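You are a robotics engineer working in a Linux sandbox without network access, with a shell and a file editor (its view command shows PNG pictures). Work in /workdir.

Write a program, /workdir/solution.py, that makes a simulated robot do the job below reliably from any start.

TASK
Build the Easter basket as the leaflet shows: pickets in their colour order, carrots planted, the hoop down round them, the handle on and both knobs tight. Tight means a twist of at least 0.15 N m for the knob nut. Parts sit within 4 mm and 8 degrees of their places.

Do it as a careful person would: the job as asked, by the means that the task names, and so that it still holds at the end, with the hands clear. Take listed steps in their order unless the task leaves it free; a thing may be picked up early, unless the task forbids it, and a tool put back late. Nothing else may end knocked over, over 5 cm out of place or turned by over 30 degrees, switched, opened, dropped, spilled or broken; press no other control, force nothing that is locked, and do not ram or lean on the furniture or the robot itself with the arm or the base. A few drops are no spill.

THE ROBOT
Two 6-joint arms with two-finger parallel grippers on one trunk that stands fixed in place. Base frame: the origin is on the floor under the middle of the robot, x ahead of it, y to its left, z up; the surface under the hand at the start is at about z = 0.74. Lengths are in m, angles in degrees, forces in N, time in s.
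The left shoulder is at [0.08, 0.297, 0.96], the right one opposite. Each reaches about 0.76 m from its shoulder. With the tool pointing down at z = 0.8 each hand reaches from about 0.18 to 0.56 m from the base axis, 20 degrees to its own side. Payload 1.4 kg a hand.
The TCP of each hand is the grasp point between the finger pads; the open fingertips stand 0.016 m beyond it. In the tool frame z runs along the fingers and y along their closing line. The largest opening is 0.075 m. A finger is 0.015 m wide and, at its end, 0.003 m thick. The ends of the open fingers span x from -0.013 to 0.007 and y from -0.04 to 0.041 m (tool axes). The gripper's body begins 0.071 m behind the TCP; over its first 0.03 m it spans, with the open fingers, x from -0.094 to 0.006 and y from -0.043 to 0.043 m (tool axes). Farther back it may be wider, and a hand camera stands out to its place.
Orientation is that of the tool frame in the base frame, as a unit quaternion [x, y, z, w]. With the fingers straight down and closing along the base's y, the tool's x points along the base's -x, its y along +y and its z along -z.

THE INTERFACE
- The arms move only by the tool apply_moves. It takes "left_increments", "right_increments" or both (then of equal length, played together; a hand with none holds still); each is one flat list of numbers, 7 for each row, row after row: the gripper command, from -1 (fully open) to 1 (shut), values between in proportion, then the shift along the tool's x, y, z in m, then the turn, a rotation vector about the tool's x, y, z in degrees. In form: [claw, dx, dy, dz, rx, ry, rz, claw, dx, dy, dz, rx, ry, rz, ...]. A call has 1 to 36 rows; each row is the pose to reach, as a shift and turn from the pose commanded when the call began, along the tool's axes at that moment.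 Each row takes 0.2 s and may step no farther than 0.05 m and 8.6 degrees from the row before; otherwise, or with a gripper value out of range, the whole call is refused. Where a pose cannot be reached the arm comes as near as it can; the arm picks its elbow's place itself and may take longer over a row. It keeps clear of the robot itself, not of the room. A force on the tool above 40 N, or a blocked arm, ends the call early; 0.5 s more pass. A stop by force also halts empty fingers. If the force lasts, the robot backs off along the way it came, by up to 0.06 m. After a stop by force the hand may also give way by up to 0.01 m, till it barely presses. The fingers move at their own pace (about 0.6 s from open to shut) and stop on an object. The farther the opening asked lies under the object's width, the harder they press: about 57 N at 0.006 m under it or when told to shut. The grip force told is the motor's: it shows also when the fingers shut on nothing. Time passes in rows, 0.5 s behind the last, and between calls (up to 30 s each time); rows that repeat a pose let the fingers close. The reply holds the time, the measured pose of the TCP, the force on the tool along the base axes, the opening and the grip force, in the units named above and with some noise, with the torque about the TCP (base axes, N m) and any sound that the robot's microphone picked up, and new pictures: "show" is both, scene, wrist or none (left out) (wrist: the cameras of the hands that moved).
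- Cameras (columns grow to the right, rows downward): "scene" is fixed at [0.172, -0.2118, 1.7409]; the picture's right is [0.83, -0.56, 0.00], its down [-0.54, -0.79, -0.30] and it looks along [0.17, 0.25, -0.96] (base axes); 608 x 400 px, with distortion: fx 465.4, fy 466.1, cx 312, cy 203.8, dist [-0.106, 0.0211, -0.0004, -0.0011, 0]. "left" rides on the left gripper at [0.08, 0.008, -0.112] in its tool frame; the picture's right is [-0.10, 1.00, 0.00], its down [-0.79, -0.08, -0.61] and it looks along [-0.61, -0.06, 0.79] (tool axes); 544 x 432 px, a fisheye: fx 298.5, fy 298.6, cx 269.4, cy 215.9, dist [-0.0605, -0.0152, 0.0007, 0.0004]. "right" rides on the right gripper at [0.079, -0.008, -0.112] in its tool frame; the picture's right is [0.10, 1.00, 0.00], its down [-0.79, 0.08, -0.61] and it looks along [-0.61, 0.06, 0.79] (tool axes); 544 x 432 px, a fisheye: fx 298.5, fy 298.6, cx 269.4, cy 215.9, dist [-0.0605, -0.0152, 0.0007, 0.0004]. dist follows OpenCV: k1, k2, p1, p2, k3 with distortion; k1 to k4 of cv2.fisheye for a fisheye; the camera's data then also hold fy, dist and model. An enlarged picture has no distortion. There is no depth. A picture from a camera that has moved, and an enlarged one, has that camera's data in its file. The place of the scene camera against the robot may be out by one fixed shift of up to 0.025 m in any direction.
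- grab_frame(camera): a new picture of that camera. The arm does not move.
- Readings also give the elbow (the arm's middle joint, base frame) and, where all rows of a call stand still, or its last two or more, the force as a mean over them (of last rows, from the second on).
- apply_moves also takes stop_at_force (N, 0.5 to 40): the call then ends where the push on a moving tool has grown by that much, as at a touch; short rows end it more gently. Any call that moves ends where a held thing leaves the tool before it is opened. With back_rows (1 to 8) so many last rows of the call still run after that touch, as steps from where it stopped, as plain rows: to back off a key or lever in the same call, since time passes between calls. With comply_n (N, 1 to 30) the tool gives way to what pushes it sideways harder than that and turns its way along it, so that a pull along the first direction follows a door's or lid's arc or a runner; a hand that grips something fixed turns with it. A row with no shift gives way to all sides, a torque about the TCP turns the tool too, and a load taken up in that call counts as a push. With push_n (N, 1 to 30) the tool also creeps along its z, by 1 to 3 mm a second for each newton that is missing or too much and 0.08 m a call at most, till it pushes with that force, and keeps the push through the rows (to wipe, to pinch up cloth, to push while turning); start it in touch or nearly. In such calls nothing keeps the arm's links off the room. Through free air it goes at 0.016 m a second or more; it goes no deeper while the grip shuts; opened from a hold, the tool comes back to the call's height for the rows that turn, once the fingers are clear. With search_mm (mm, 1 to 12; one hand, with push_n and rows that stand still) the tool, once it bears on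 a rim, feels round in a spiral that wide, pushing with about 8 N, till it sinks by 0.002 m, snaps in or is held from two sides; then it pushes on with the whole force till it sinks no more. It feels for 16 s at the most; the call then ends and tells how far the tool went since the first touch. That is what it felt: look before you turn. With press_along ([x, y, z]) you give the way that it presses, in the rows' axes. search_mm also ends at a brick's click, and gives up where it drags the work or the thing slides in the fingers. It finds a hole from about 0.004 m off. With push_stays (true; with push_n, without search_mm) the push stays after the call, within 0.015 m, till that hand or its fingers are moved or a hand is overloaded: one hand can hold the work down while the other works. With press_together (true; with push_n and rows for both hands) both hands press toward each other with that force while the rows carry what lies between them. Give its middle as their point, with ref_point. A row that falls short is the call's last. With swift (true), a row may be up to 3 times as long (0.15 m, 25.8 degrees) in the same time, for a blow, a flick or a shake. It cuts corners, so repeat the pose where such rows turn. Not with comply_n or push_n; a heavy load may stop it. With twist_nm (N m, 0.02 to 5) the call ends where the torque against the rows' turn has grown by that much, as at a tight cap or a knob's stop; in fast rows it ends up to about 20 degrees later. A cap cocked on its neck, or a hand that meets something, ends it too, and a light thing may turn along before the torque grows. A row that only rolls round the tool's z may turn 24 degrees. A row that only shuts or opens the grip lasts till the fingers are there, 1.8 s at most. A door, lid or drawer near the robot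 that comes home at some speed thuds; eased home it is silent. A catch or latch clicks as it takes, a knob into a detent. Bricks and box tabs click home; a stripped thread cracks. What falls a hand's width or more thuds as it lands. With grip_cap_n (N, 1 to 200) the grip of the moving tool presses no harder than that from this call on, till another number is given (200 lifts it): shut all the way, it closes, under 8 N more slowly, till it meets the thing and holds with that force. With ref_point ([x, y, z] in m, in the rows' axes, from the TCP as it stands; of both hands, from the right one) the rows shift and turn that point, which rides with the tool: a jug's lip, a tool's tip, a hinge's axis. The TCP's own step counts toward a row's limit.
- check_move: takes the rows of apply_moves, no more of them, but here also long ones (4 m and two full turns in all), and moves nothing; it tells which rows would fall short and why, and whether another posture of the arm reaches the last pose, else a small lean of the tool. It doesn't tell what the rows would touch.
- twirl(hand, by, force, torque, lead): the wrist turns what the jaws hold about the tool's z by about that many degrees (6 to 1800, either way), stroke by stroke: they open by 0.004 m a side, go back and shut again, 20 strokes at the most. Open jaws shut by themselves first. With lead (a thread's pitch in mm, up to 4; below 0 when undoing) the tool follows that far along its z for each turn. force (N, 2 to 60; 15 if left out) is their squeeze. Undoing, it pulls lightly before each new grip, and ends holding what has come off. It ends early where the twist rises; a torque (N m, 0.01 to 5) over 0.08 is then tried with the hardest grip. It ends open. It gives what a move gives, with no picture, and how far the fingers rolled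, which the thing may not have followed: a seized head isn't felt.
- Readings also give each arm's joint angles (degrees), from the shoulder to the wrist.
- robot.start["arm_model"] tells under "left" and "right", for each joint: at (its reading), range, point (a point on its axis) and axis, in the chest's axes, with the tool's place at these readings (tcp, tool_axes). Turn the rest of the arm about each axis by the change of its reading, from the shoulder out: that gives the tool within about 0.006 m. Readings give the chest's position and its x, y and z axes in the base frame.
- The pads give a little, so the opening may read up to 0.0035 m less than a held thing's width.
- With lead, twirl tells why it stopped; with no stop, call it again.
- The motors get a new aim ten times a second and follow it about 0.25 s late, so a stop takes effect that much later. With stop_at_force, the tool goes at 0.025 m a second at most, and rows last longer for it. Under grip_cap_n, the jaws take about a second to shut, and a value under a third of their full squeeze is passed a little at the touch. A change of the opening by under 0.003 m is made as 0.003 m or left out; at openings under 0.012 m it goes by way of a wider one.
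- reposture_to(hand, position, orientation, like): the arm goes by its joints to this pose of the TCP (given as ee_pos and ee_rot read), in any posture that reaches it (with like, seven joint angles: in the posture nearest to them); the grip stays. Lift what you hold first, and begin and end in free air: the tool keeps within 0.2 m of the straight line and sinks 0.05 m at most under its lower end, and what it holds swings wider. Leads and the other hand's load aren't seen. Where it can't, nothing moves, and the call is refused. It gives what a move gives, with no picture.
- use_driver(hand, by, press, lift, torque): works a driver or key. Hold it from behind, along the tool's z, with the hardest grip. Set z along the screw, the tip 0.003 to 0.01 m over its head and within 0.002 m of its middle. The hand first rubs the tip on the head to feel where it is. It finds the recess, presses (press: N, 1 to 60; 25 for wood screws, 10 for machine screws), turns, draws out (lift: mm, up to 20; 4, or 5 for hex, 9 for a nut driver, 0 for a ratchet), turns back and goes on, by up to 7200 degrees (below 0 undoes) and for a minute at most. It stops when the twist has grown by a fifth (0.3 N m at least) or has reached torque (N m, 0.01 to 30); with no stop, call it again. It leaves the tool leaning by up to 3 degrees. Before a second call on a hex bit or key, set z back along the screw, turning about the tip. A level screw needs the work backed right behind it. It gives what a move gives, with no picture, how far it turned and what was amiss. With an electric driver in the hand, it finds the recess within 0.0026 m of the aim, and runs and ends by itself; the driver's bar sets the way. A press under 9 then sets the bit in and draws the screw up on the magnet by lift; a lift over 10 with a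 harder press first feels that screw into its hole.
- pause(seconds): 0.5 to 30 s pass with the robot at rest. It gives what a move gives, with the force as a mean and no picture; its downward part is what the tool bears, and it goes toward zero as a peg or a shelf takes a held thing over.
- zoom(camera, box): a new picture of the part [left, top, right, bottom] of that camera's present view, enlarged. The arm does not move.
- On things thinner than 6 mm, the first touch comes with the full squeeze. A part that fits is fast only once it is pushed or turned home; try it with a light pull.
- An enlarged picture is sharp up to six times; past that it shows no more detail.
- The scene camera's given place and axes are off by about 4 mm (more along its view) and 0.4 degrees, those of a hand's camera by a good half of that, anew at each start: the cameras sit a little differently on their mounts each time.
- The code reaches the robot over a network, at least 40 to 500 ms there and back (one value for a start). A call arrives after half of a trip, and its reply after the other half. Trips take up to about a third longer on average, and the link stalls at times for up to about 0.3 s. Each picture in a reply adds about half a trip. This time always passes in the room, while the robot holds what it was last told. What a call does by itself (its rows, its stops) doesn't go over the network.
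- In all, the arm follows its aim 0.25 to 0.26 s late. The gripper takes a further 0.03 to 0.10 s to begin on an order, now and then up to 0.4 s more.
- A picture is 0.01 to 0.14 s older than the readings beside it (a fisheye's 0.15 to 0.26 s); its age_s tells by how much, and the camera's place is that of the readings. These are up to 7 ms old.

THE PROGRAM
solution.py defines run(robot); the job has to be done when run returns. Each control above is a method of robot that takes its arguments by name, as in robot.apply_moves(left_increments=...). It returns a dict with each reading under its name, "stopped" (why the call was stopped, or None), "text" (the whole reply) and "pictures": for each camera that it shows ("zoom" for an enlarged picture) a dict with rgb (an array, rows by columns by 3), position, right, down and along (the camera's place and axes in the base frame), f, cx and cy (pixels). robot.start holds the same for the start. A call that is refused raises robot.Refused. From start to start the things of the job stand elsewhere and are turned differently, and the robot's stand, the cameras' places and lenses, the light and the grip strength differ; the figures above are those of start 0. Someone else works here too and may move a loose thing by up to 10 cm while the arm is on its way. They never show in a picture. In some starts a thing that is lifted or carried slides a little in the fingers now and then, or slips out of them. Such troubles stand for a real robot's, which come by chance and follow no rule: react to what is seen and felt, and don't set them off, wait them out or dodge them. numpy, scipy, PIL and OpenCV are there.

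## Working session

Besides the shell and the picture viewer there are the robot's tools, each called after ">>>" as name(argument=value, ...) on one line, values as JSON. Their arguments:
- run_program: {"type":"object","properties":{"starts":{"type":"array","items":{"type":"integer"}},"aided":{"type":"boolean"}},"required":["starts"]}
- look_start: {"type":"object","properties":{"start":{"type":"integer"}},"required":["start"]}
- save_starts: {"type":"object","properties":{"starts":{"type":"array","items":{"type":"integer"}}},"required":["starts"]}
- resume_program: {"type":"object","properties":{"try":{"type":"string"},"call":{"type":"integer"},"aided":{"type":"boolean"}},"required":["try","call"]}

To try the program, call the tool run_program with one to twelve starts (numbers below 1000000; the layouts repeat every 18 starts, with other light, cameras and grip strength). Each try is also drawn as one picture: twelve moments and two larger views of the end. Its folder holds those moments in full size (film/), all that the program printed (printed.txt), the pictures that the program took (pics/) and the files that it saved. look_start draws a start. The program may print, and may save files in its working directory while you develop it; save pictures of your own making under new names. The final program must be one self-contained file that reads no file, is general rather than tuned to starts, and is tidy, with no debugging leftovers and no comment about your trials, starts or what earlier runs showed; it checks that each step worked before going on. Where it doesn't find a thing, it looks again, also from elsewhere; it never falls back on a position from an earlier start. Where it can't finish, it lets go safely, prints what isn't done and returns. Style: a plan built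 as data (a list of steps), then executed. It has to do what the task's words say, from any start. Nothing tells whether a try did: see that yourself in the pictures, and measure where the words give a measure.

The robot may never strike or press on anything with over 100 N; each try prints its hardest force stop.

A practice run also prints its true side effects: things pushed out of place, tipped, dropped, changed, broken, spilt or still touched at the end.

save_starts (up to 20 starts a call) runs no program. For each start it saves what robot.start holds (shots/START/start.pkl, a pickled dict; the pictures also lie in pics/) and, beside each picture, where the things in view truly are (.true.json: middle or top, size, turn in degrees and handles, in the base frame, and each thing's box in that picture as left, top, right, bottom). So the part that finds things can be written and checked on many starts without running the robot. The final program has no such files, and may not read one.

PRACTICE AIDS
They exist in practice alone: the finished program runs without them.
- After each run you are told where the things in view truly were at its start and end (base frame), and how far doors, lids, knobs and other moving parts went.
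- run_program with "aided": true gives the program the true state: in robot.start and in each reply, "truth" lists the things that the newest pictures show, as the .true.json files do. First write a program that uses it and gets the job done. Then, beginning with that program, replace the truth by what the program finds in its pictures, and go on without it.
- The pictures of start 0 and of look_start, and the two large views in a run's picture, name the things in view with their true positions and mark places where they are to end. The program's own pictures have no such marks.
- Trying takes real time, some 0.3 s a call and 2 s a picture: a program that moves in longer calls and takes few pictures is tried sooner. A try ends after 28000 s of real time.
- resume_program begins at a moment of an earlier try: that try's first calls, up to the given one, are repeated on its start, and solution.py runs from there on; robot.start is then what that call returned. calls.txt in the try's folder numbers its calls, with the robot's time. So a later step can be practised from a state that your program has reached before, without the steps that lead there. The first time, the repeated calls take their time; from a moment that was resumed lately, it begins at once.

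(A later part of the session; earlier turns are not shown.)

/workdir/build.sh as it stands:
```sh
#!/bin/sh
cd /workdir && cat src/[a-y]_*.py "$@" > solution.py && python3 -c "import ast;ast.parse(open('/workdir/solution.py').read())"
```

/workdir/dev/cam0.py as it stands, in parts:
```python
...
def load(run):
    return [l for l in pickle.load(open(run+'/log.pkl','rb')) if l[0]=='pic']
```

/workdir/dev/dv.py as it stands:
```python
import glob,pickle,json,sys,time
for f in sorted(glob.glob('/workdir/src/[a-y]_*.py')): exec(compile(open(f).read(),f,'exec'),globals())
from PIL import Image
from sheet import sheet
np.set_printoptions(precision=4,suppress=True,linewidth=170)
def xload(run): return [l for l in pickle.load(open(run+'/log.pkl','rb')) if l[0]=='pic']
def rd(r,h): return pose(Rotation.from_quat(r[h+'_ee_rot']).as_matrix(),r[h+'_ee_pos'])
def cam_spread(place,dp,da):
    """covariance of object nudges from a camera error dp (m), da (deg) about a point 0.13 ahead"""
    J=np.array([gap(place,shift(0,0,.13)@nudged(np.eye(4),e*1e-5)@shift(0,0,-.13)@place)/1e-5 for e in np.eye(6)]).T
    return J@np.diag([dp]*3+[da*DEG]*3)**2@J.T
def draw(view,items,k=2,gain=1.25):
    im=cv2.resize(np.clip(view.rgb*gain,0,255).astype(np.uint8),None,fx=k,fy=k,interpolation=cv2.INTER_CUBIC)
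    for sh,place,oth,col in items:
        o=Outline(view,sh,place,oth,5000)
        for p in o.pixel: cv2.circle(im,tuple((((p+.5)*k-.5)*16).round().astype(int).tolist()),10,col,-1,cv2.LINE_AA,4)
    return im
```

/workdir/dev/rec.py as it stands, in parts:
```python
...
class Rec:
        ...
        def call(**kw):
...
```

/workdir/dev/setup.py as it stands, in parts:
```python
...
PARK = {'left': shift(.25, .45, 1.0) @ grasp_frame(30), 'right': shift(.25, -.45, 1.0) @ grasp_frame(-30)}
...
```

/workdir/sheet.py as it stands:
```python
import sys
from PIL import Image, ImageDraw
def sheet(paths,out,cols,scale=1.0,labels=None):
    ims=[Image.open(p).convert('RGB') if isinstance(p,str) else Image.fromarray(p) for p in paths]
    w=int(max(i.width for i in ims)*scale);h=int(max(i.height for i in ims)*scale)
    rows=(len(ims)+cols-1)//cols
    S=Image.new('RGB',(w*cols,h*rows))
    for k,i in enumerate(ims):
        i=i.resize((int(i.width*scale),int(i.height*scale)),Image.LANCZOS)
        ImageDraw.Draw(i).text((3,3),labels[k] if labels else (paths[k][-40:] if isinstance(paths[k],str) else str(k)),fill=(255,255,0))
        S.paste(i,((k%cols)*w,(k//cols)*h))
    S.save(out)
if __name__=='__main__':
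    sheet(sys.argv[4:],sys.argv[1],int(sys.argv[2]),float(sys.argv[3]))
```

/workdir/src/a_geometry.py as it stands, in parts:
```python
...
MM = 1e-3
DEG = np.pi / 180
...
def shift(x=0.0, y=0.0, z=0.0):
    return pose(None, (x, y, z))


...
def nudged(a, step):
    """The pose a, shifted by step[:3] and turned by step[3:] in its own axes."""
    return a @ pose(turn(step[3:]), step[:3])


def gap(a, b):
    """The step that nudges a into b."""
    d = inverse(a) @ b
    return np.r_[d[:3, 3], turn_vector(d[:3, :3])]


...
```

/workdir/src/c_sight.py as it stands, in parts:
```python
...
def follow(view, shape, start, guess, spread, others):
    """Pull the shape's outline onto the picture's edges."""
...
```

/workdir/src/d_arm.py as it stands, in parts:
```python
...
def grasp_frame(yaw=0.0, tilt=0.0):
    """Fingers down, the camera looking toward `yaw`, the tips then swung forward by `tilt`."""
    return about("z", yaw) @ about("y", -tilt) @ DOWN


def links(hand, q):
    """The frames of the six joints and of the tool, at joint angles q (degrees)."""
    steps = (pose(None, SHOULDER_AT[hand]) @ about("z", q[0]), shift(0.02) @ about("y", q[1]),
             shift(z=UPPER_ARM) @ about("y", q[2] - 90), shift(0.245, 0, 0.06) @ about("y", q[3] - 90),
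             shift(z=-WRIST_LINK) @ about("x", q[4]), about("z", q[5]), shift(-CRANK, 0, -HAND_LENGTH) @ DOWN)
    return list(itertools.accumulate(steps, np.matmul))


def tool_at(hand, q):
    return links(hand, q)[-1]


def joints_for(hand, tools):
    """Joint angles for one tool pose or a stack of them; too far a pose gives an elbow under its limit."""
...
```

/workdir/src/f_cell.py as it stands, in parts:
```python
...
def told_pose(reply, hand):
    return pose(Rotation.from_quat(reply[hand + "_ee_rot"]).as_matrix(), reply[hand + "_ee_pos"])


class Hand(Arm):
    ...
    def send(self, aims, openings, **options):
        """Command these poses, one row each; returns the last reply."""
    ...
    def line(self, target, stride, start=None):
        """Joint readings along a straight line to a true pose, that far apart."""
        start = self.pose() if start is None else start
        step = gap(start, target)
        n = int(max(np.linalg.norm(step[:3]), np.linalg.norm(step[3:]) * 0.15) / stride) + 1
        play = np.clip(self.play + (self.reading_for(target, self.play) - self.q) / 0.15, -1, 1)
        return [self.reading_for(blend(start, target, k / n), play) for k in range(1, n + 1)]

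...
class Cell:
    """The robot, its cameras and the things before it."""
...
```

View /workdir/v/a.png

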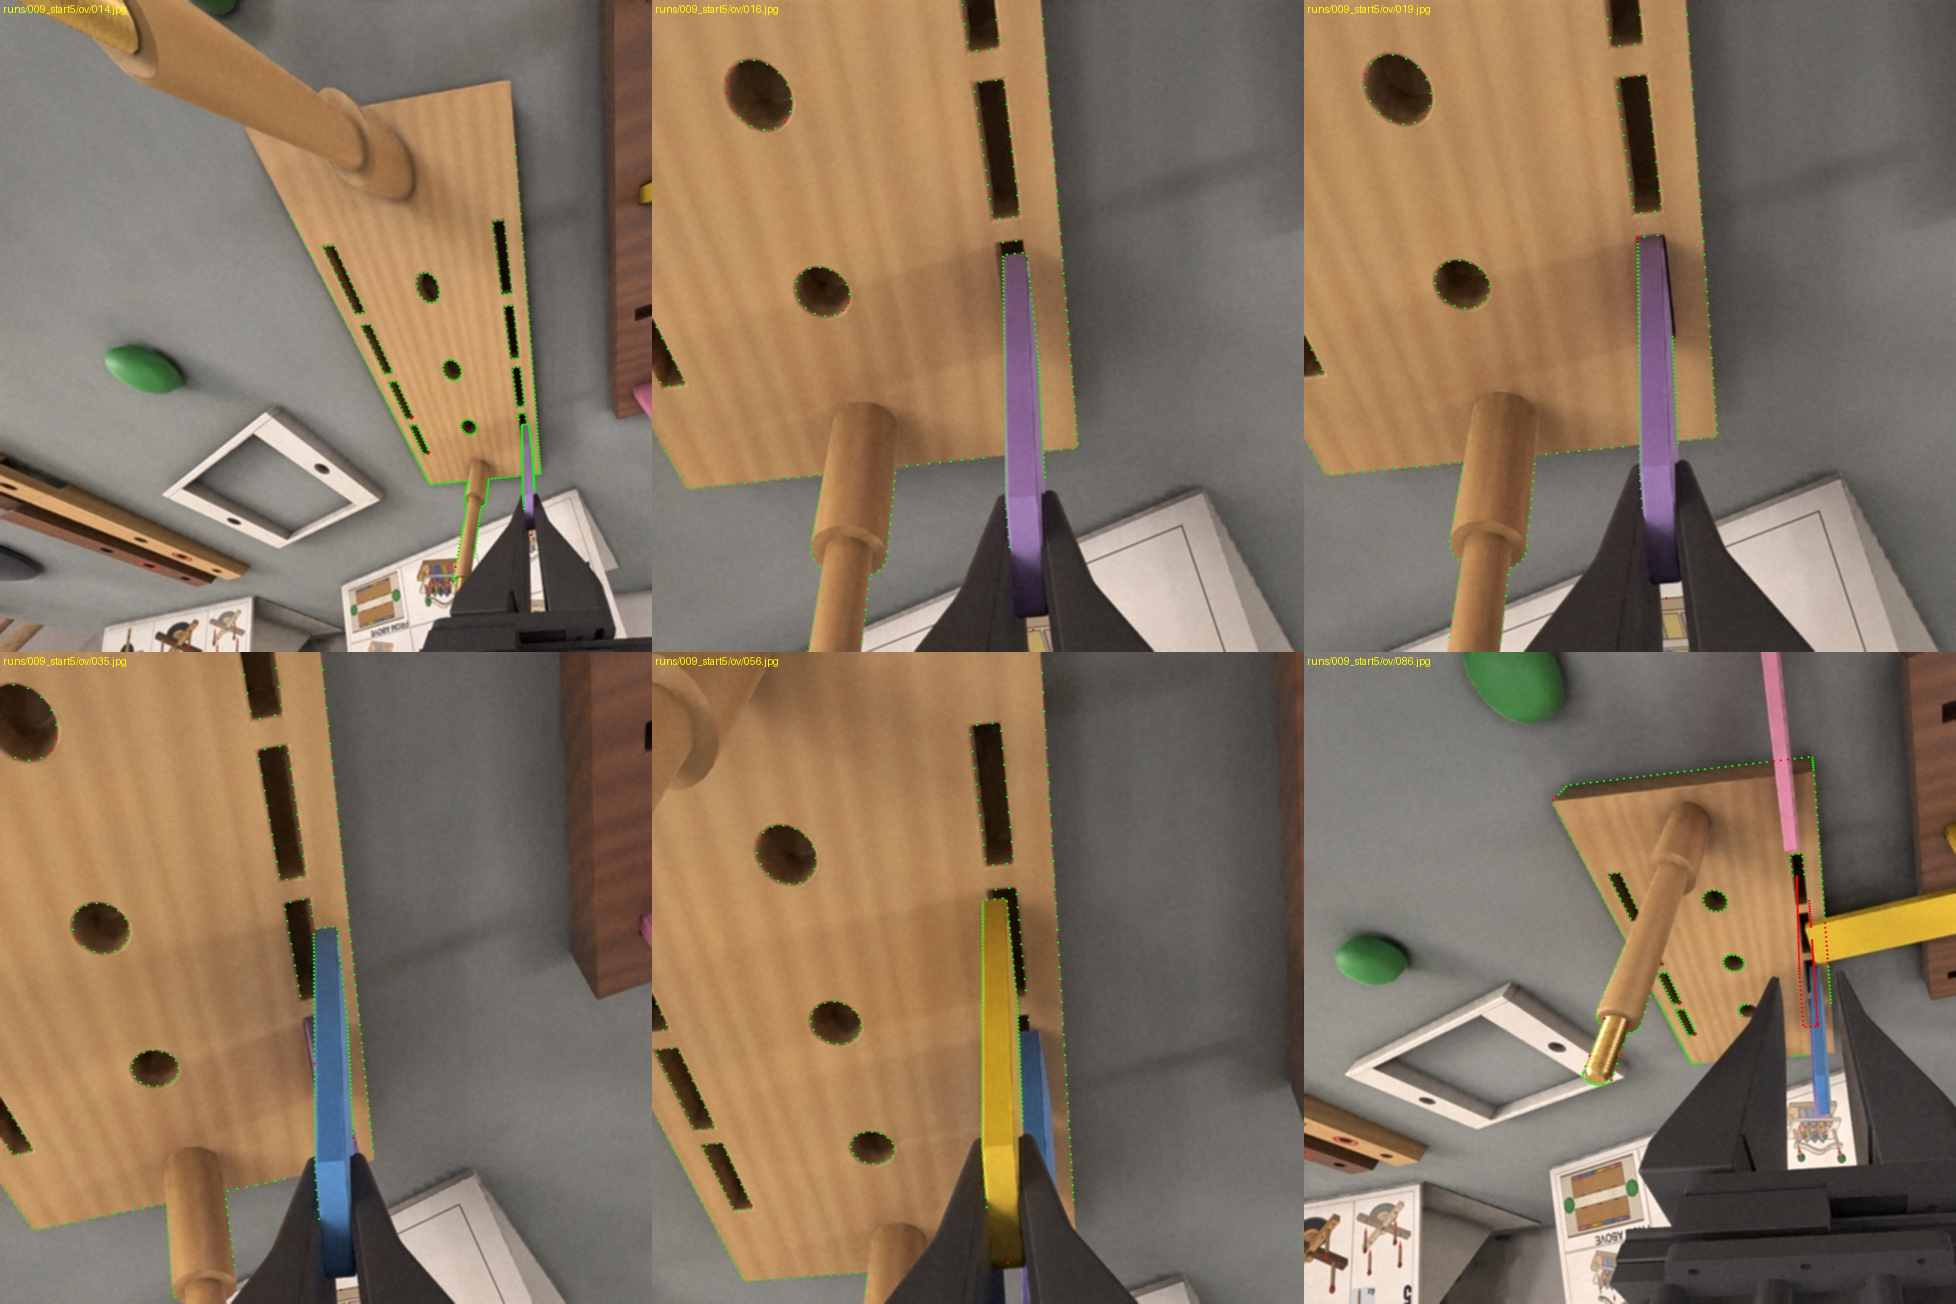

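```bash
cd /workdir && cat >> dev/dv.py <<'E'
def recs(run):
    out=[];f=open(f'/workdir/runs/{run}/rec.pkl','rb')
    while True:
        try: out.append(pickle.load(f))
        except EOFError: return out
def jac(h,q):
    L=links(h,q);ax=[2,1,1,1,0,2];p=L[-1][:3,3]
    return np.array([np.r_[np.cross(L[j][:3,ax[j]],p-L[j][:3,3]),L[j][:3,ax[j]]] for j in range(6)]).T
def history(run,h):
    R=recs(run);aim=told_pose(R[0][2],h);out=[]
    for n,(m,kw,r) in enumerate(R):
        path=[]
        if m=='apply_moves' and h+'_increments' in kw:
            rows=np.array(kw[h+'_increments']).reshape(-1,7)
            path=[joints_for(h,nudged(aim,np.r_[w[1:4],w[4:]*DEG])) for w in rows]
            aim=nudged(aim,np.r_[rows[-1,1:4],rows[-1,4:]*DEG])
        if h+'_ee_pos' in r and h+'_force' in r:
            q=joints_for(h,told_pose(r,h));tau=jac(h,q).T@np.r_[r[h+'_force'],r[h+'_moment']]
            out.append(dict(n=n,q=q,c=joints_for(h,aim),tau=tau,path=path,t=r['clock'],r=r,m=m,kw=kw))
    return out
E
cat > dev/g1.py <<'E'
from dv import *
import matplotlib;matplotlib.use('Agg');import matplotlib.pyplot as plt
E
python3 dev/g1.py; cat > dev/g1.py <<'E'
from dv import *
for run,lim in (('008_start5',40),('009_start5',56)):
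  H=[h for h in history(run,'left') if 2<h['n']<=lim]
  lag=np.array([h['c']-h['q'] for h in H]);tau=np.array([h['tau'] for h in H])
  for j in range(6):
    A=np.c_[lag[:,j],np.ones(len(H))];k=np.linalg.lstsq(A,tau[:,j],rcond=None)[0]
    print(j+1,'k',k,'res deg %.3f'%((tau[:,j]-A@k).std()/abs(k[0])),'lag sd %.2f'%lag[:,j].std())
  np.set_printoptions(precision=2)
  if run[2]=='8':
    for h in H: print(h['n'],h['c']-h['q'],-h['tau'],np.array(h['r']['left_joint angles'])[[0,1,3,4,5,6]]-h['q'])
E
python3 dev/g1.py
```

```text
1 k [-0.3653  0.0086] res deg 0.499 lag sd 0.25
2 k [0.2929 0.1407] res deg 1.549 lag sd 0.80
3 k [-1.3712 -0.2152] res deg 0.556 lag sd 0.54
4 k [0.9228 0.0044] res deg 0.777 lag sd 0.34
5 k [0.0446 0.0129] res deg 1.815 lag sd 0.30
6 k [-0.0721 -0.0146] res deg 1.378 lag sd 0.30
4 [ 0.31 -0.57 -0.07  0.67 -0.11  0.43] [ 0.11 -0.18  0.59  0.72  0.06 -0.06] [28.63  0.12 -0.06  0.1  89.94  0.01]
6 [-0.19  0.42 -0.34  0.2  -0.38 -0.59] [ 0.01  0.15 -0.24 -0.33 -0.04 -0.04] [33.21 -0.06 -0.01  0.01 90.05 -0.01]
8 [-0.32  0.42 -0.47 -0.1   0.49  0.39] [-0.24 -0.69 -1.5  -1.12 -0.04  0.18] [77.42  0.05  0.01  0.04 90.03 -0.05]
10 [-0.02  0.54 -0.51  0.3  -0.05  0.06] [-0.13 -0.34 -0.88 -0.66 -0.02  0.08] [77.4  -0.02  0.02 -0.02 89.94 -0.04]
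11 [-0.01 -0.9  -0.07 -0.06 -0.29  0.16] [ 0.1   0.59  1.46  1.12  0.01 -0.12] [77.38 -0.05  0.12 -0.06 90.06  0.06]
12 [-0.36  0.6  -0.8   0.45  0.34 -0.1 ] [ 0.15 -0.18 -0.41 -0.3   0.12 -0.04] [77.4   0.03 -0.05  0.01 90.01 -0.08]
13 [-0.27  0.61 -0.49 -0.42 -0.37  0.04] [ 0.17 -0.62 -1.07 -0.7   0.07  0.13] [77.76  0.01 -0.05  0.1  90.05 -0.1 ]
14 [ 0.44 -0.95  0.47 -0.43 -0.53 -0.33] [ 0.28  0.57  1.14  0.79  0.08 -0.11] [76.45 -0.02 -0.02 -0.02 90.03 -0.05]
15 [ 0.28 -0.75  0.    0.04 -0.62 -0.36] [ 0.05  0.81  1.24  0.71 -0.03 -0.12] [75.96  0.02  0.04  0.01 89.94 -0.05]
16 [-0.29 -0.94 -0.62  0.31  0.16  0.44] [-0.31 -1.08 -1.46 -0.76 -0.09  0.14] [77.87  0.03  0.03 -0.02 90.03  0.03]
17 [-0.1  -0.83 -0.69 -0.14 -0.59  0.38] [-0.11 -0.18 -0.02  0.08 -0.07 -0.01] [77.76  0.02  0.01  0.03 89.98  0.03]
18 [-0.31 -0.42 -0.29  0.25  0.    0.51] [-0.43  0.59  1.36  0.98 -0.2  -0.08] [78.    0.   -0.07  0.07 89.93 -0.03]
19 [-0.33  0.96 -0.84  0.36 -0.49  0.57] [ 0.04 -0.78 -2.43 -1.96  0.02  0.24] [78.03 -0.06  0.08 -0.08 89.92  0.03]
20 [ 0.22  0.93 -0.91  0.16  0.15 -0.28] [-0.09 -0.87 -1.76 -1.22  0.02  0.13] [77.41  0.01  0.    0.01 90.07 -0.02]
21 [ 0.26  0.71 -0.53 -0.3  -0.04 -0.32] [ 0.11 -0.09  0.05  0.08  0.03  0.01] [77.19 -0.05  0.05 -0.09 89.94 -0.06]
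22 [ 0.22 -0.9   0.15 -0.24 -0.3  -0.06] [ 0.12  0.22  1.04  0.93  0.02 -0.14] [76.34 -0.06  0.17 -0.1  90.08  0.11]
23 [-0.09 -0.78  0.15  0.1   0.1   0.13] [ 0.2   0.3   0.89  0.72  0.08 -0.08] [76.97  0.    0.08 -0.07 90.03 -0.02]
24 [-0.28  0.79 -0.27  0.24  0.19 -0.2 ] [-0.22 -0.63 -1.39 -1.04 -0.09  0.13] [77.05 -0.05  0.07 -0.07 89.96 -0.04]
25 [-0.31  0.62  0.38  0.09  0.14  0.24] [-0.25 -0.15 -0.16 -0.09 -0.07  0.03] [77.19 -0.01 -0.06  0.04 89.94 -0.04]
26 [-0.12 -1.3   0.91 -0.54 -0.14 -0.14] [-0.24  0.29  1.04  0.9  -0.12 -0.12] [76.99  0.02  0.04 -0.08 90.04 -0.03]
27 [-0.08 -1.35  0.94 -0.64  0.28  0.24] [ 0.24  0.32  0.93  0.76  0.07 -0.1 ] [76.93 -0.05  0.09 -0.09 90.04  0.01]
28 [-0.15 -1.13  0.44 -0.06  0.36  0.29] [-0.35 -0.16  0.08  0.21 -0.18  0.06] [78.17  0.02  0.03  0.01 90.04  0.  ]
29 [ 0.31  0.65 -0.72 -0.16  0.15  0.11] [-0.36 -0.2  -0.43 -0.34 -0.11  0.07] [77.57  0.07 -0.14  0.09 90.03 -0.01]
30 [ 0.31 -0.32 -0.43  0.1  -0.21 -0.3 ] [ 0.19 -0.58 -0.77 -0.4   0.06  0.02] [77.06  0.01  0.04  0.03 90.01 -0.03]
31 [ 0.11 -0.15 -0.    0.26 -0.18 -0.24] [ 0.22  0.84  1.36  0.86  0.09 -0.15] [77.21  0.03 -0.06  0.07 89.99 -0.09]
32 [ 0.38  0.97 -1.47  0.56 -0.26 -0.25] [ 0.1  -0.65 -1.32 -0.93  0.08  0.09] [76.77 -0.05  0.01 -0.04 90.06 -0.04]
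33 [ 0.36  0.89 -0.8   0.45 -0.37 -0.06] [ 0.22 -0.54 -1.05 -0.73  0.07  0.08] [76.59  0.01 -0.05  0.01 89.99  0.05]
34 [ 0.17 -0.72  0.29 -0.37 -0.28 -0.53] [0.13 0.08 0.76 0.63 0.04 0.06] [38.98  0.12 -0.12  0.11 90.09 -0.04]
36 [ 0.05  0.86  0.39 -0.46 -0.58 -0.09] [-0.14  0.27  0.04 -0.17 -0.11 -0.02] [39.4   0.04 -0.02  0.03 89.98  0.03]
37 [ 0.01 -0.83  0.16 -0.45 -0.48 -0.16] [-0.09 -0.1   0.59  0.57 -0.05  0.08] [39.61  0.   -0.03 -0.01 89.94  0.07]
39 [-0.03 -0.78  0.09 -0.38 -0.33 -0.13] [0.19 0.5  1.05 0.63 0.06 0.09] [39.57  0.05 -0.1   0.06 90.    0.1 ]
40 [ 0.13 -0.99 -0.41  0.15 -0.31 -0.08] [ 0.14 -0.64 -0.53 -0.06  0.05 -0.01] [39.38 -0.03  0.01 -0.02 89.99 -0.08]
1 k [-0.67 -0.  ] res deg 0.363 lag sd 0.22
2 k [-0.78 -0.42] res deg 1.101 lag sd 1.16
3 k [-1.13 -0.31] res deg 0.660 lag sd 0.60
4 k [-0.06 -0.06] res deg 9.209 lag sd 0.81
5 k [-0.04 -0.  ] res deg 3.517 lag sd 0.56
6 k [-0.08  0.01] res deg 0.838 lag sd 0.41Traceback (most recent call last):
  File "/workdir/dev/g1.py", line 2, in <module>
    import matplotlib;matplotlib.use('Agg');import matplotlib.pyplot as plt
    ^^^^^^^^^^^^^^^^^
ModuleNotFoundError: No module named 'matplotlib'
```

```bash
cd /workdir && cat > dev/x2.py <<'E'

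def run(robot):
    robot = Rec(robot); cell = Cell(robot)
    L, R = cell.hands['left'], cell.hands['right']
    R.follow(R.line(PARK['right'], .03))
    L.follow(L.line(shift(.42, .15, .97) @ grasp_frame(-10, 20), .03))
    np.set_printoptions(precision=2)
    q0 = L.q.copy(); sg = np.array([1, 1, -1, 1, 1, 1.])
    def go(qs): L.send([tool_at('left', q) for q in qs], [75] * len(qs))
    def mm(d): return (gap(tool_at('left', q0), tool_at('left', q0 + d) )[:3] / MM).round(2)
    print('ramp')
    for a in list(np.arange(0.2, 2.5, .15)) + list(np.arange(2.3, -.6, -.15)):
        go([q0 + sg * a]); print('%.2f' % a, (L.q - q0) * sg, robot.last['left_force'])
    rng = np.random.default_rng(0)
    for n in (3, 8, 20):
        print('approach', n)
        for i in range(5):
            t = q0 + rng.normal(size=6) * .2
            go([t - sg * 1.5, t - sg * 3, t - sg * 3] + [t - sg * 3 * (1 - k / n) for k in range(1, n + 1)]); print((t - L.q) * sg, mm(L.q - t))
    for per, n, A in ((1, 24, 3), (2, 12, 1.8), (3, 11, 1.6)):
        print('dither', per)
        for i in range(6):
            t = q0 + rng.normal(size=6) * .3
            go([t + sg * L.FRICTION * A * (1 - .75 * k / n) * (-1) ** k for k in range(n) for _ in range(per)] + [t]); print((t - L.q), mm(L.q - t))
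    print('creep')
    go([q0 + sg * 3]); print(L.q - q0)
    for i in range(3): cell.call('pause', seconds=2); print(L.q - q0)
    print('real', time.time() - robot.t0)
E
./build.sh dev/rec.py dev/setup.py dev/x2.py
```

```text
(no output)
```

>>> run_program(starts=[5], aided=true)

```text
start 5: the program ran to its end; ended at 207 s after 75 calls; force stops 0; side effects: none; picture: runs/010_start5/film.png
truly, at the start (base frame, m): basket base middle [0.408, 0.045, 0.816], turned 169.0 degrees; pink picket middle [0.416, 0.228, 0.791], turned -91.0 degrees; yellow picket middle [0.371, 0.177, 0.791], turned -91.0 degrees; blue picket middle [0.328, 0.23, 0.791], turned -91.0 degrees; lilac picket middle [0.46, 0.228, 0.791], turned -91.0 degrees; lilac picket middle [0.415, 0.176, 0.791], turned -91.0 degrees; blue picket middle [0.372, 0.229, 0.791], turned -91.0 degrees; yellow picket middle [0.327, 0.178, 0.791], turned -91.0 degrees; pink picket middle [0.459, 0.176, 0.791], turned -91.0 degrees; felt carrot middle [0.256, 0.259, 0.798], turned -92.0 degrees; felt carrot middle [0.254, 0.203, 0.798], turned -92.0 degrees; felt carrot middle [0.253, 0.147, 0.798], turned -92.0 degrees; basket hoop middle [0.458, -0.19, 0.747], turned 99.0 degrees; basket handle middle [0.216, -0.117, 0.757], turned 104.0 degrees; knob nut middle [0.272, 0.023, 0.752], turned -2.0 degrees; knob nut middle [0.349, -0.157, 0.752], turned -155.0 degrees
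truly, at the end (base frame, m): basket base middle [0.408, 0.045, 0.816], turned 169.0 degrees; pink picket middle [0.416, 0.228, 0.791], turned -91.0 degrees; yellow picket middle [0.371, 0.177, 0.791], turned -91.0 degrees; blue picket middle [0.328, 0.23, 0.791], turned -91.0 degrees; lilac picket middle [0.46, 0.228, 0.791], turned -91.0 degrees; lilac picket middle [0.415, 0.176, 0.791], turned -91.0 degrees; blue picket middle [0.372, 0.229, 0.791], turned -91.0 degrees; yellow picket middle [0.327, 0.178, 0.791], turned -91.0 degrees; pink picket middle [0.459, 0.176, 0.791], turned -91.0 degrees; felt carrot middle [0.256, 0.259, 0.798], turned -92.0 degrees; felt carrot middle [0.254, 0.203, 0.798], turned -92.0 degrees; felt carrot middle [0.253, 0.147, 0.798], turned -92.0 degrees; basket hoop middle [0.458, -0.19, 0.747], turned 99.0 degrees; basket handle middle [0.216, -0.117, 0.757], turned 104.0 degrees; knob nut middle [0.272, 0.023, 0.752], turned -2.0 degrees; knob nut middle [0.349, -0.157, 0.752], turned -155.0 degrees
50 [0.78 1.33 0.9  1.   1.05 1.11] [1.3, -0.4, 0.7]
0.35 [0.57 0.9  0.3  0.28 0.84 0.74] [-2.3, 0.4, -0.5]
0.20 [0.25 0.93 0.41 0.38 0.88 0.71] [2.4, -0.6, 0.2]
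0.05 [0.18 0.88 0.32 0.29 0.39 0.5 ] [2.1, -1.2, 0.1]
-0.10 [-0.01  0.75  0.37  0.25  0.46  0.32] [2.9, -0.3, 0.8]
-0.25 [-0.06  0.73  0.39  0.25  0.33  0.16] [1.6, -0.8, -0.1]
-0.40 [-0.05  0.54  0.1   0.02 -0.12  0.1 ] [2.7, -0.8, 1.1]
-0.55 [-0.27  0.42 -0.   -0.09 -0.09 -0.16] [-0.7, 1.1, -2.0]
approach 3
[0.08 0.48 0.6  0.44 0.53 0.62] [ 1.04 -1.4  -0.71]
[0.34 0.66 0.58 0.57 0.24 0.27] [ 0.2  -2.7  -1.91]
[0.33 0.69 0.55 0.41 0.24 0.43] [ 0.6  -2.34 -2.29]
[0.12 1.02 0.89 0.6  0.35 0.55] [ 0.84 -1.02 -2.89]
[0.34 0.83 0.85 0.77 0.55 0.3 ] [ 0.76 -3.48 -1.91]
approach 8
[0.35 0.71 0.55 0.33 0.28 0.09] [ 0.96 -2.77 -2.43]
[0.27 0.85 0.88 0.69 0.42 0.15] [ 1.   -2.67 -1.94]
[0.27 0.6  0.33 0.21 0.54 0.37] [ 0.48 -2.91 -2.66]
[0.26 0.54 0.56 0.43 0.6  0.5 ] [ 1.05 -2.85 -1.35]
[0.44 0.67 0.68 0.62 0.32 0.14] [ 0.76 -3.62 -1.64]
approach 20
[0.31 0.63 0.47 0.28 0.63 0.18] [ 1.03 -3.47 -2.31]
[0.35 0.67 0.63 0.5  0.35 0.42] [ 0.82 -2.85 -1.84]
[0.12 0.47 0.43 0.24 0.44 0.43] [ 0.87 -1.49 -1.38]
[0.32 0.73 0.74 0.59 0.35 0.23] [ 0.97 -2.75 -1.74]
[0.21 0.76 0.79 0.5  0.5  0.33] [ 1.46 -2.26 -1.82]
dither 1
[-0.14 -0.22 -0.22  0.15 -0.08  0.01] [0.88 1.18 2.3 ]
[ 0.06  0.08 -0.5   0.19 -0.15  0.03] [1.89 0.35 1.34]
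[ 0.    0.06 -0.5   0.36  0.09 -0.13] [ 1.3  -0.23  1.55]
[ 0.14 -0.04 -0.25 -0.04 -0.19  0.07] [ 1.69 -0.05  0.99]
[-0.04 -0.27 -0.04 -0.08  0.01  0.01] [1.05 0.32 1.73]
[-0.   -0.12 -0.12  0.04 -0.18  0.03] [0.65 0.6  1.19]
dither 2
[ 0.16 -0.02 -0.19 -0.14 -0.22 -0.05] [ 1.76 -0.17  0.59]
[ 0.07 -0.1  -0.24  0.08  0.04 -0.19] [ 1.33 -0.59  1.42]
[ 0.02 -0.09 -0.46  0.22 -0.09  0.06] [1.83 0.37 2.25]
[ 0.09 -0.04 -0.28  0.37 -0.18  0.02] [ 0.15 -0.15  1.47]
[ 0.2   0.02 -0.43 -0.03 -0.22 -0.11] [ 2.66 -0.37  1.2 ]
[ 0.06  0.16 -0.36 -0.07  0.05  0.14] [2.09 0.01 0.15]
dither 3
[-0.    0.09 -0.5   0.23 -0.08 -0.03] [1.63 0.49 1.33]
[ 0.03 -0.13  0.1  -0.1  -0.16 -0.09] [0.07 0.2  0.42]
[-0.04 -0.12 -0.13 -0.   -0.05 -0.17] [0.9  0.39 1.16]
[ 0.15  0.03 -0.37  0.25 -0.22  0.08] [ 1.1  -0.19  1.21]
[ 0.18  0.06 -0.45  0.21 -0.04 -0.13] [ 1.76 -0.91  1.2 ]
[ 0.16 -0.08 -0.17  0.3   0.09 -0.35] [ 0.18 -1.72  1.17]
creep
[ 2.71  2.07 -2.03  2.31  2.43  2.97]
[ 2.72  2.11 -2.13  2.37  2.43  2.96]
[ 2.73  2.14 -2.18  2.4   2.43  2.96]
[ 2.75  2.17 -2.25  2.43  2.42  2.93]
real 86.15916180610657
```

```bash
cd /workdir && cat runs/010_start5/printed.txt | head -50
```

```text
ramp
0.20 [ 0.19  0.16  0.14  0.07 -0.06  0.05] [0.0, 0.7, 0.7]
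0.35 [0.2  0.07 0.1  0.09 0.21 0.12] [-0.3, -0.4, -0.1]
0.50 [0.25 0.12 0.17 0.14 0.34 0.28] [-0.6, -0.4, -0.4]
0.65 [ 0.24  0.07 -0.01  0.19  0.47  0.63] [-4.4, 1.8, -1.9]
0.80 [0.51 0.12 0.07 0.21 0.42 0.6 ] [-1.8, 0.6, -1.2]
0.95 [0.72 0.27 0.38 0.5  0.46 0.62] [-5.3, 1.5, -1.5]
1.10 [1.03 0.38 0.41 0.53 0.38 0.68] [-2.7, 0.9, -1.8]
1.25 [0.98 0.91 0.98 1.   1.02 0.89] [-0.9, -0.7, -1.1]
1.40 [1.04 0.86 0.88 0.87 1.16 0.91] [-3.6, 0.7, -1.6]
1.55 [1.35 0.98 1.07 1.3  1.12 0.98] [-5.0, 2.2, -2.2]
1.70 [1.59 1.09 1.15 1.33 1.33 1.17] [1.6, 0.2, 1.9]
1.85 [1.72 1.1  1.11 1.32 1.44 1.26] [-0.4, -0.5, -0.3]
2.00 [1.84 1.03 0.97 1.45 1.65 1.59] [0.8, -0.1, 0.4]
2.15 [1.92 1.09 1.05 1.51 1.77 1.72] [0.8, -0.1, 0.0]
2.30 [2.14 1.35 1.43 1.96 1.75 1.76] [-3.1, 0.9, -1.0]
2.45 [2.17 1.4  1.4  1.97 1.99 1.92] [-4.9, 2.2, -2.2]
2.30 [1.98 1.33 1.35 1.9  2.1  2.22] [0.5, -0.8, -1.1]
2.15 [2.14 1.4  1.44 1.87 1.95 2.08] [-2.0, 0.3, -1.5]
2.00 [2.   1.39 1.56 2.01 1.97 2.1 ] [-2.8, 1.9, -0.8]
1.85 [1.91 1.36 1.4  1.85 1.85 1.97] [-0.9, 1.2, -0.8]
1.70 [1.83 1.38 1.43 1.87 1.88 2.05] [-1.4, 1.2, -0.2]
1.55 [1.75 1.32 1.42 1.85 1.67 2.04] [1.7, -0.5, 0.9]
1.40 [1.56 1.38 1.48 1.73 1.65 1.52] [-2.9, 1.4, -0.4]
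1.25 [1.52 1.36 1.45 1.69 1.56 1.58] [0.6, -1.1, 0.2]
1.10 [1.39 1.39 0.98 1.14 1.44 1.37] [2.8, -1.1, 0.6]
0.95 [1.08 1.27 0.84 1.02 1.51 1.32] [3.4, -1.5, 2.1]
0.80 [0.92 1.27 0.84 1.03 1.54 1.36] [0.3, 0.0, 0.0]
0.65 [0.87 1.3  0.89 1.05 1.16 1.23] [0.4, 0.1, 0.2]
0.50 [0.78 1.33 0.9  1.   1.05 1.11] [1.3, -0.4, 0.7]
0.35 [0.57 0.9  0.3  0.28 0.84 0.74] [-2.3, 0.4, -0.5]
0.20 [0.25 0.93 0.41 0.38 0.88 0.71] [2.4, -0.6, 0.2]
0.05 [0.18 0.88 0.32 0.29 0.39 0.5 ] [2.1, -1.2, 0.1]
-0.10 [-0.01  0.75  0.37  0.25  0.46  0.32] [2.9, -0.3, 0.8]
-0.25 [-0.06  0.73  0.39  0.25  0.33  0.16] [1.6, -0.8, -0.1]
-0.40 [-0.05  0.54  0.1   0.02 -0.12  0.1 ] [2.7, -0.8, 1.1]
-0.55 [-0.27  0.42 -0.   -0.09 -0.09 -0.16] [-0.7, 1.1, -2.0]
approach 3
[0.08 0.48 0.6  0.44 0.53 0.62] [ 1.04 -1.4  -0.71]
[0.34 0.66 0.58 0.57 0.24 0.27] [ 0.2  -2.7  -1.91]
[0.33 0.69 0.55 0.41 0.24 0.43] [ 0.6  -2.34 -2.29]
[0.12 1.02 0.89 0.6  0.35 0.55] [ 0.84 -1.02 -2.89]
[0.34 0.83 0.85 0.77 0.55 0.3 ] [ 0.76 -3.48 -1.91]
approach 8
[0.35 0.71 0.55 0.33 0.28 0.09] [ 0.96 -2.77 -2.43]
[0.27 0.85 0.88 0.69 0.42 0.15] [ 1.   -2.67 -1.94]
[0.27 0.6  0.33 0.21 0.54 0.37] [ 0.48 -2.91 -2.66]
[0.26 0.54 0.56 0.43 0.6  0.5 ] [ 1.05 -2.85 -1.35]
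[0.44 0.67 0.68 0.62 0.32 0.14] [ 0.76 -3.62 -1.64]
approach 20
```

```bash
cd /workdir; ls; ls src dev runs; wc -l src/* dev/*; cat build.sh
```

```text
build.sh
dev
pics
runs
sheet.py
shots
solution.py
src
start0
v
dev:
a1.py
a2.py
a3.py
a4.py
b1.py
b2.py
b3.py
c1.py
c2.py
c3.py
c4.py
cal.pkl
cam0.py
d1.py
dv.py
e1.py
e2.py
e3.py
e4.py
f1.py
f2.py
f3.py
g1.py
kin0.py
rec.py
setup.py
x1.py
x2.py
xlib.py

runs:
002_start0
003_start0
004_start0
005_start0
006_start0
006_start7
007_start0
007_start7
008_start5
009_start5
010_start5

src:
a_geometry.py
b_parts.py
c_sight.py
d_arm.py
e_belief.py
f_cell.py
   202 src/a_geometry.py
    73 src/b_parts.py
   260 src/c_sight.py
    52 src/d_arm.py
   175 src/e_belief.py
   218 src/f_cell.py
    16 dev/a1.py
     4 dev/a2.py
    16 dev/a3.py
    20 dev/a4.py
    13 dev/b1.py
    21 dev/b2.py
    19 dev/b3.py
    20 dev/c1.py
    46 dev/c2.py
    13 dev/c3.py
    47 dev/c4.py
   370 dev/cal.pkl
    23 dev/cam0.py
    16 dev/d1.py
    37 dev/dv.py
    21 dev/e1.py
    29 dev/e2.py
    30 dev/e3.py
    48 dev/e4.py
    21 dev/f1.py
    21 dev/f2.py
    25 dev/f3.py
    10 dev/g1.py
    23 dev/kin0.py
    40 dev/rec.py
    29 dev/setup.py
    61 dev/x1.py
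    28 dev/x2.py
    44 dev/xlib.py
  2091 total
#!/bin/sh
cd /workdir && cat src/[a-y]_*.py "$@" > solution.py && python3 -c "import ast;ast.parse(open('/workdir/solution.py').read())"
```

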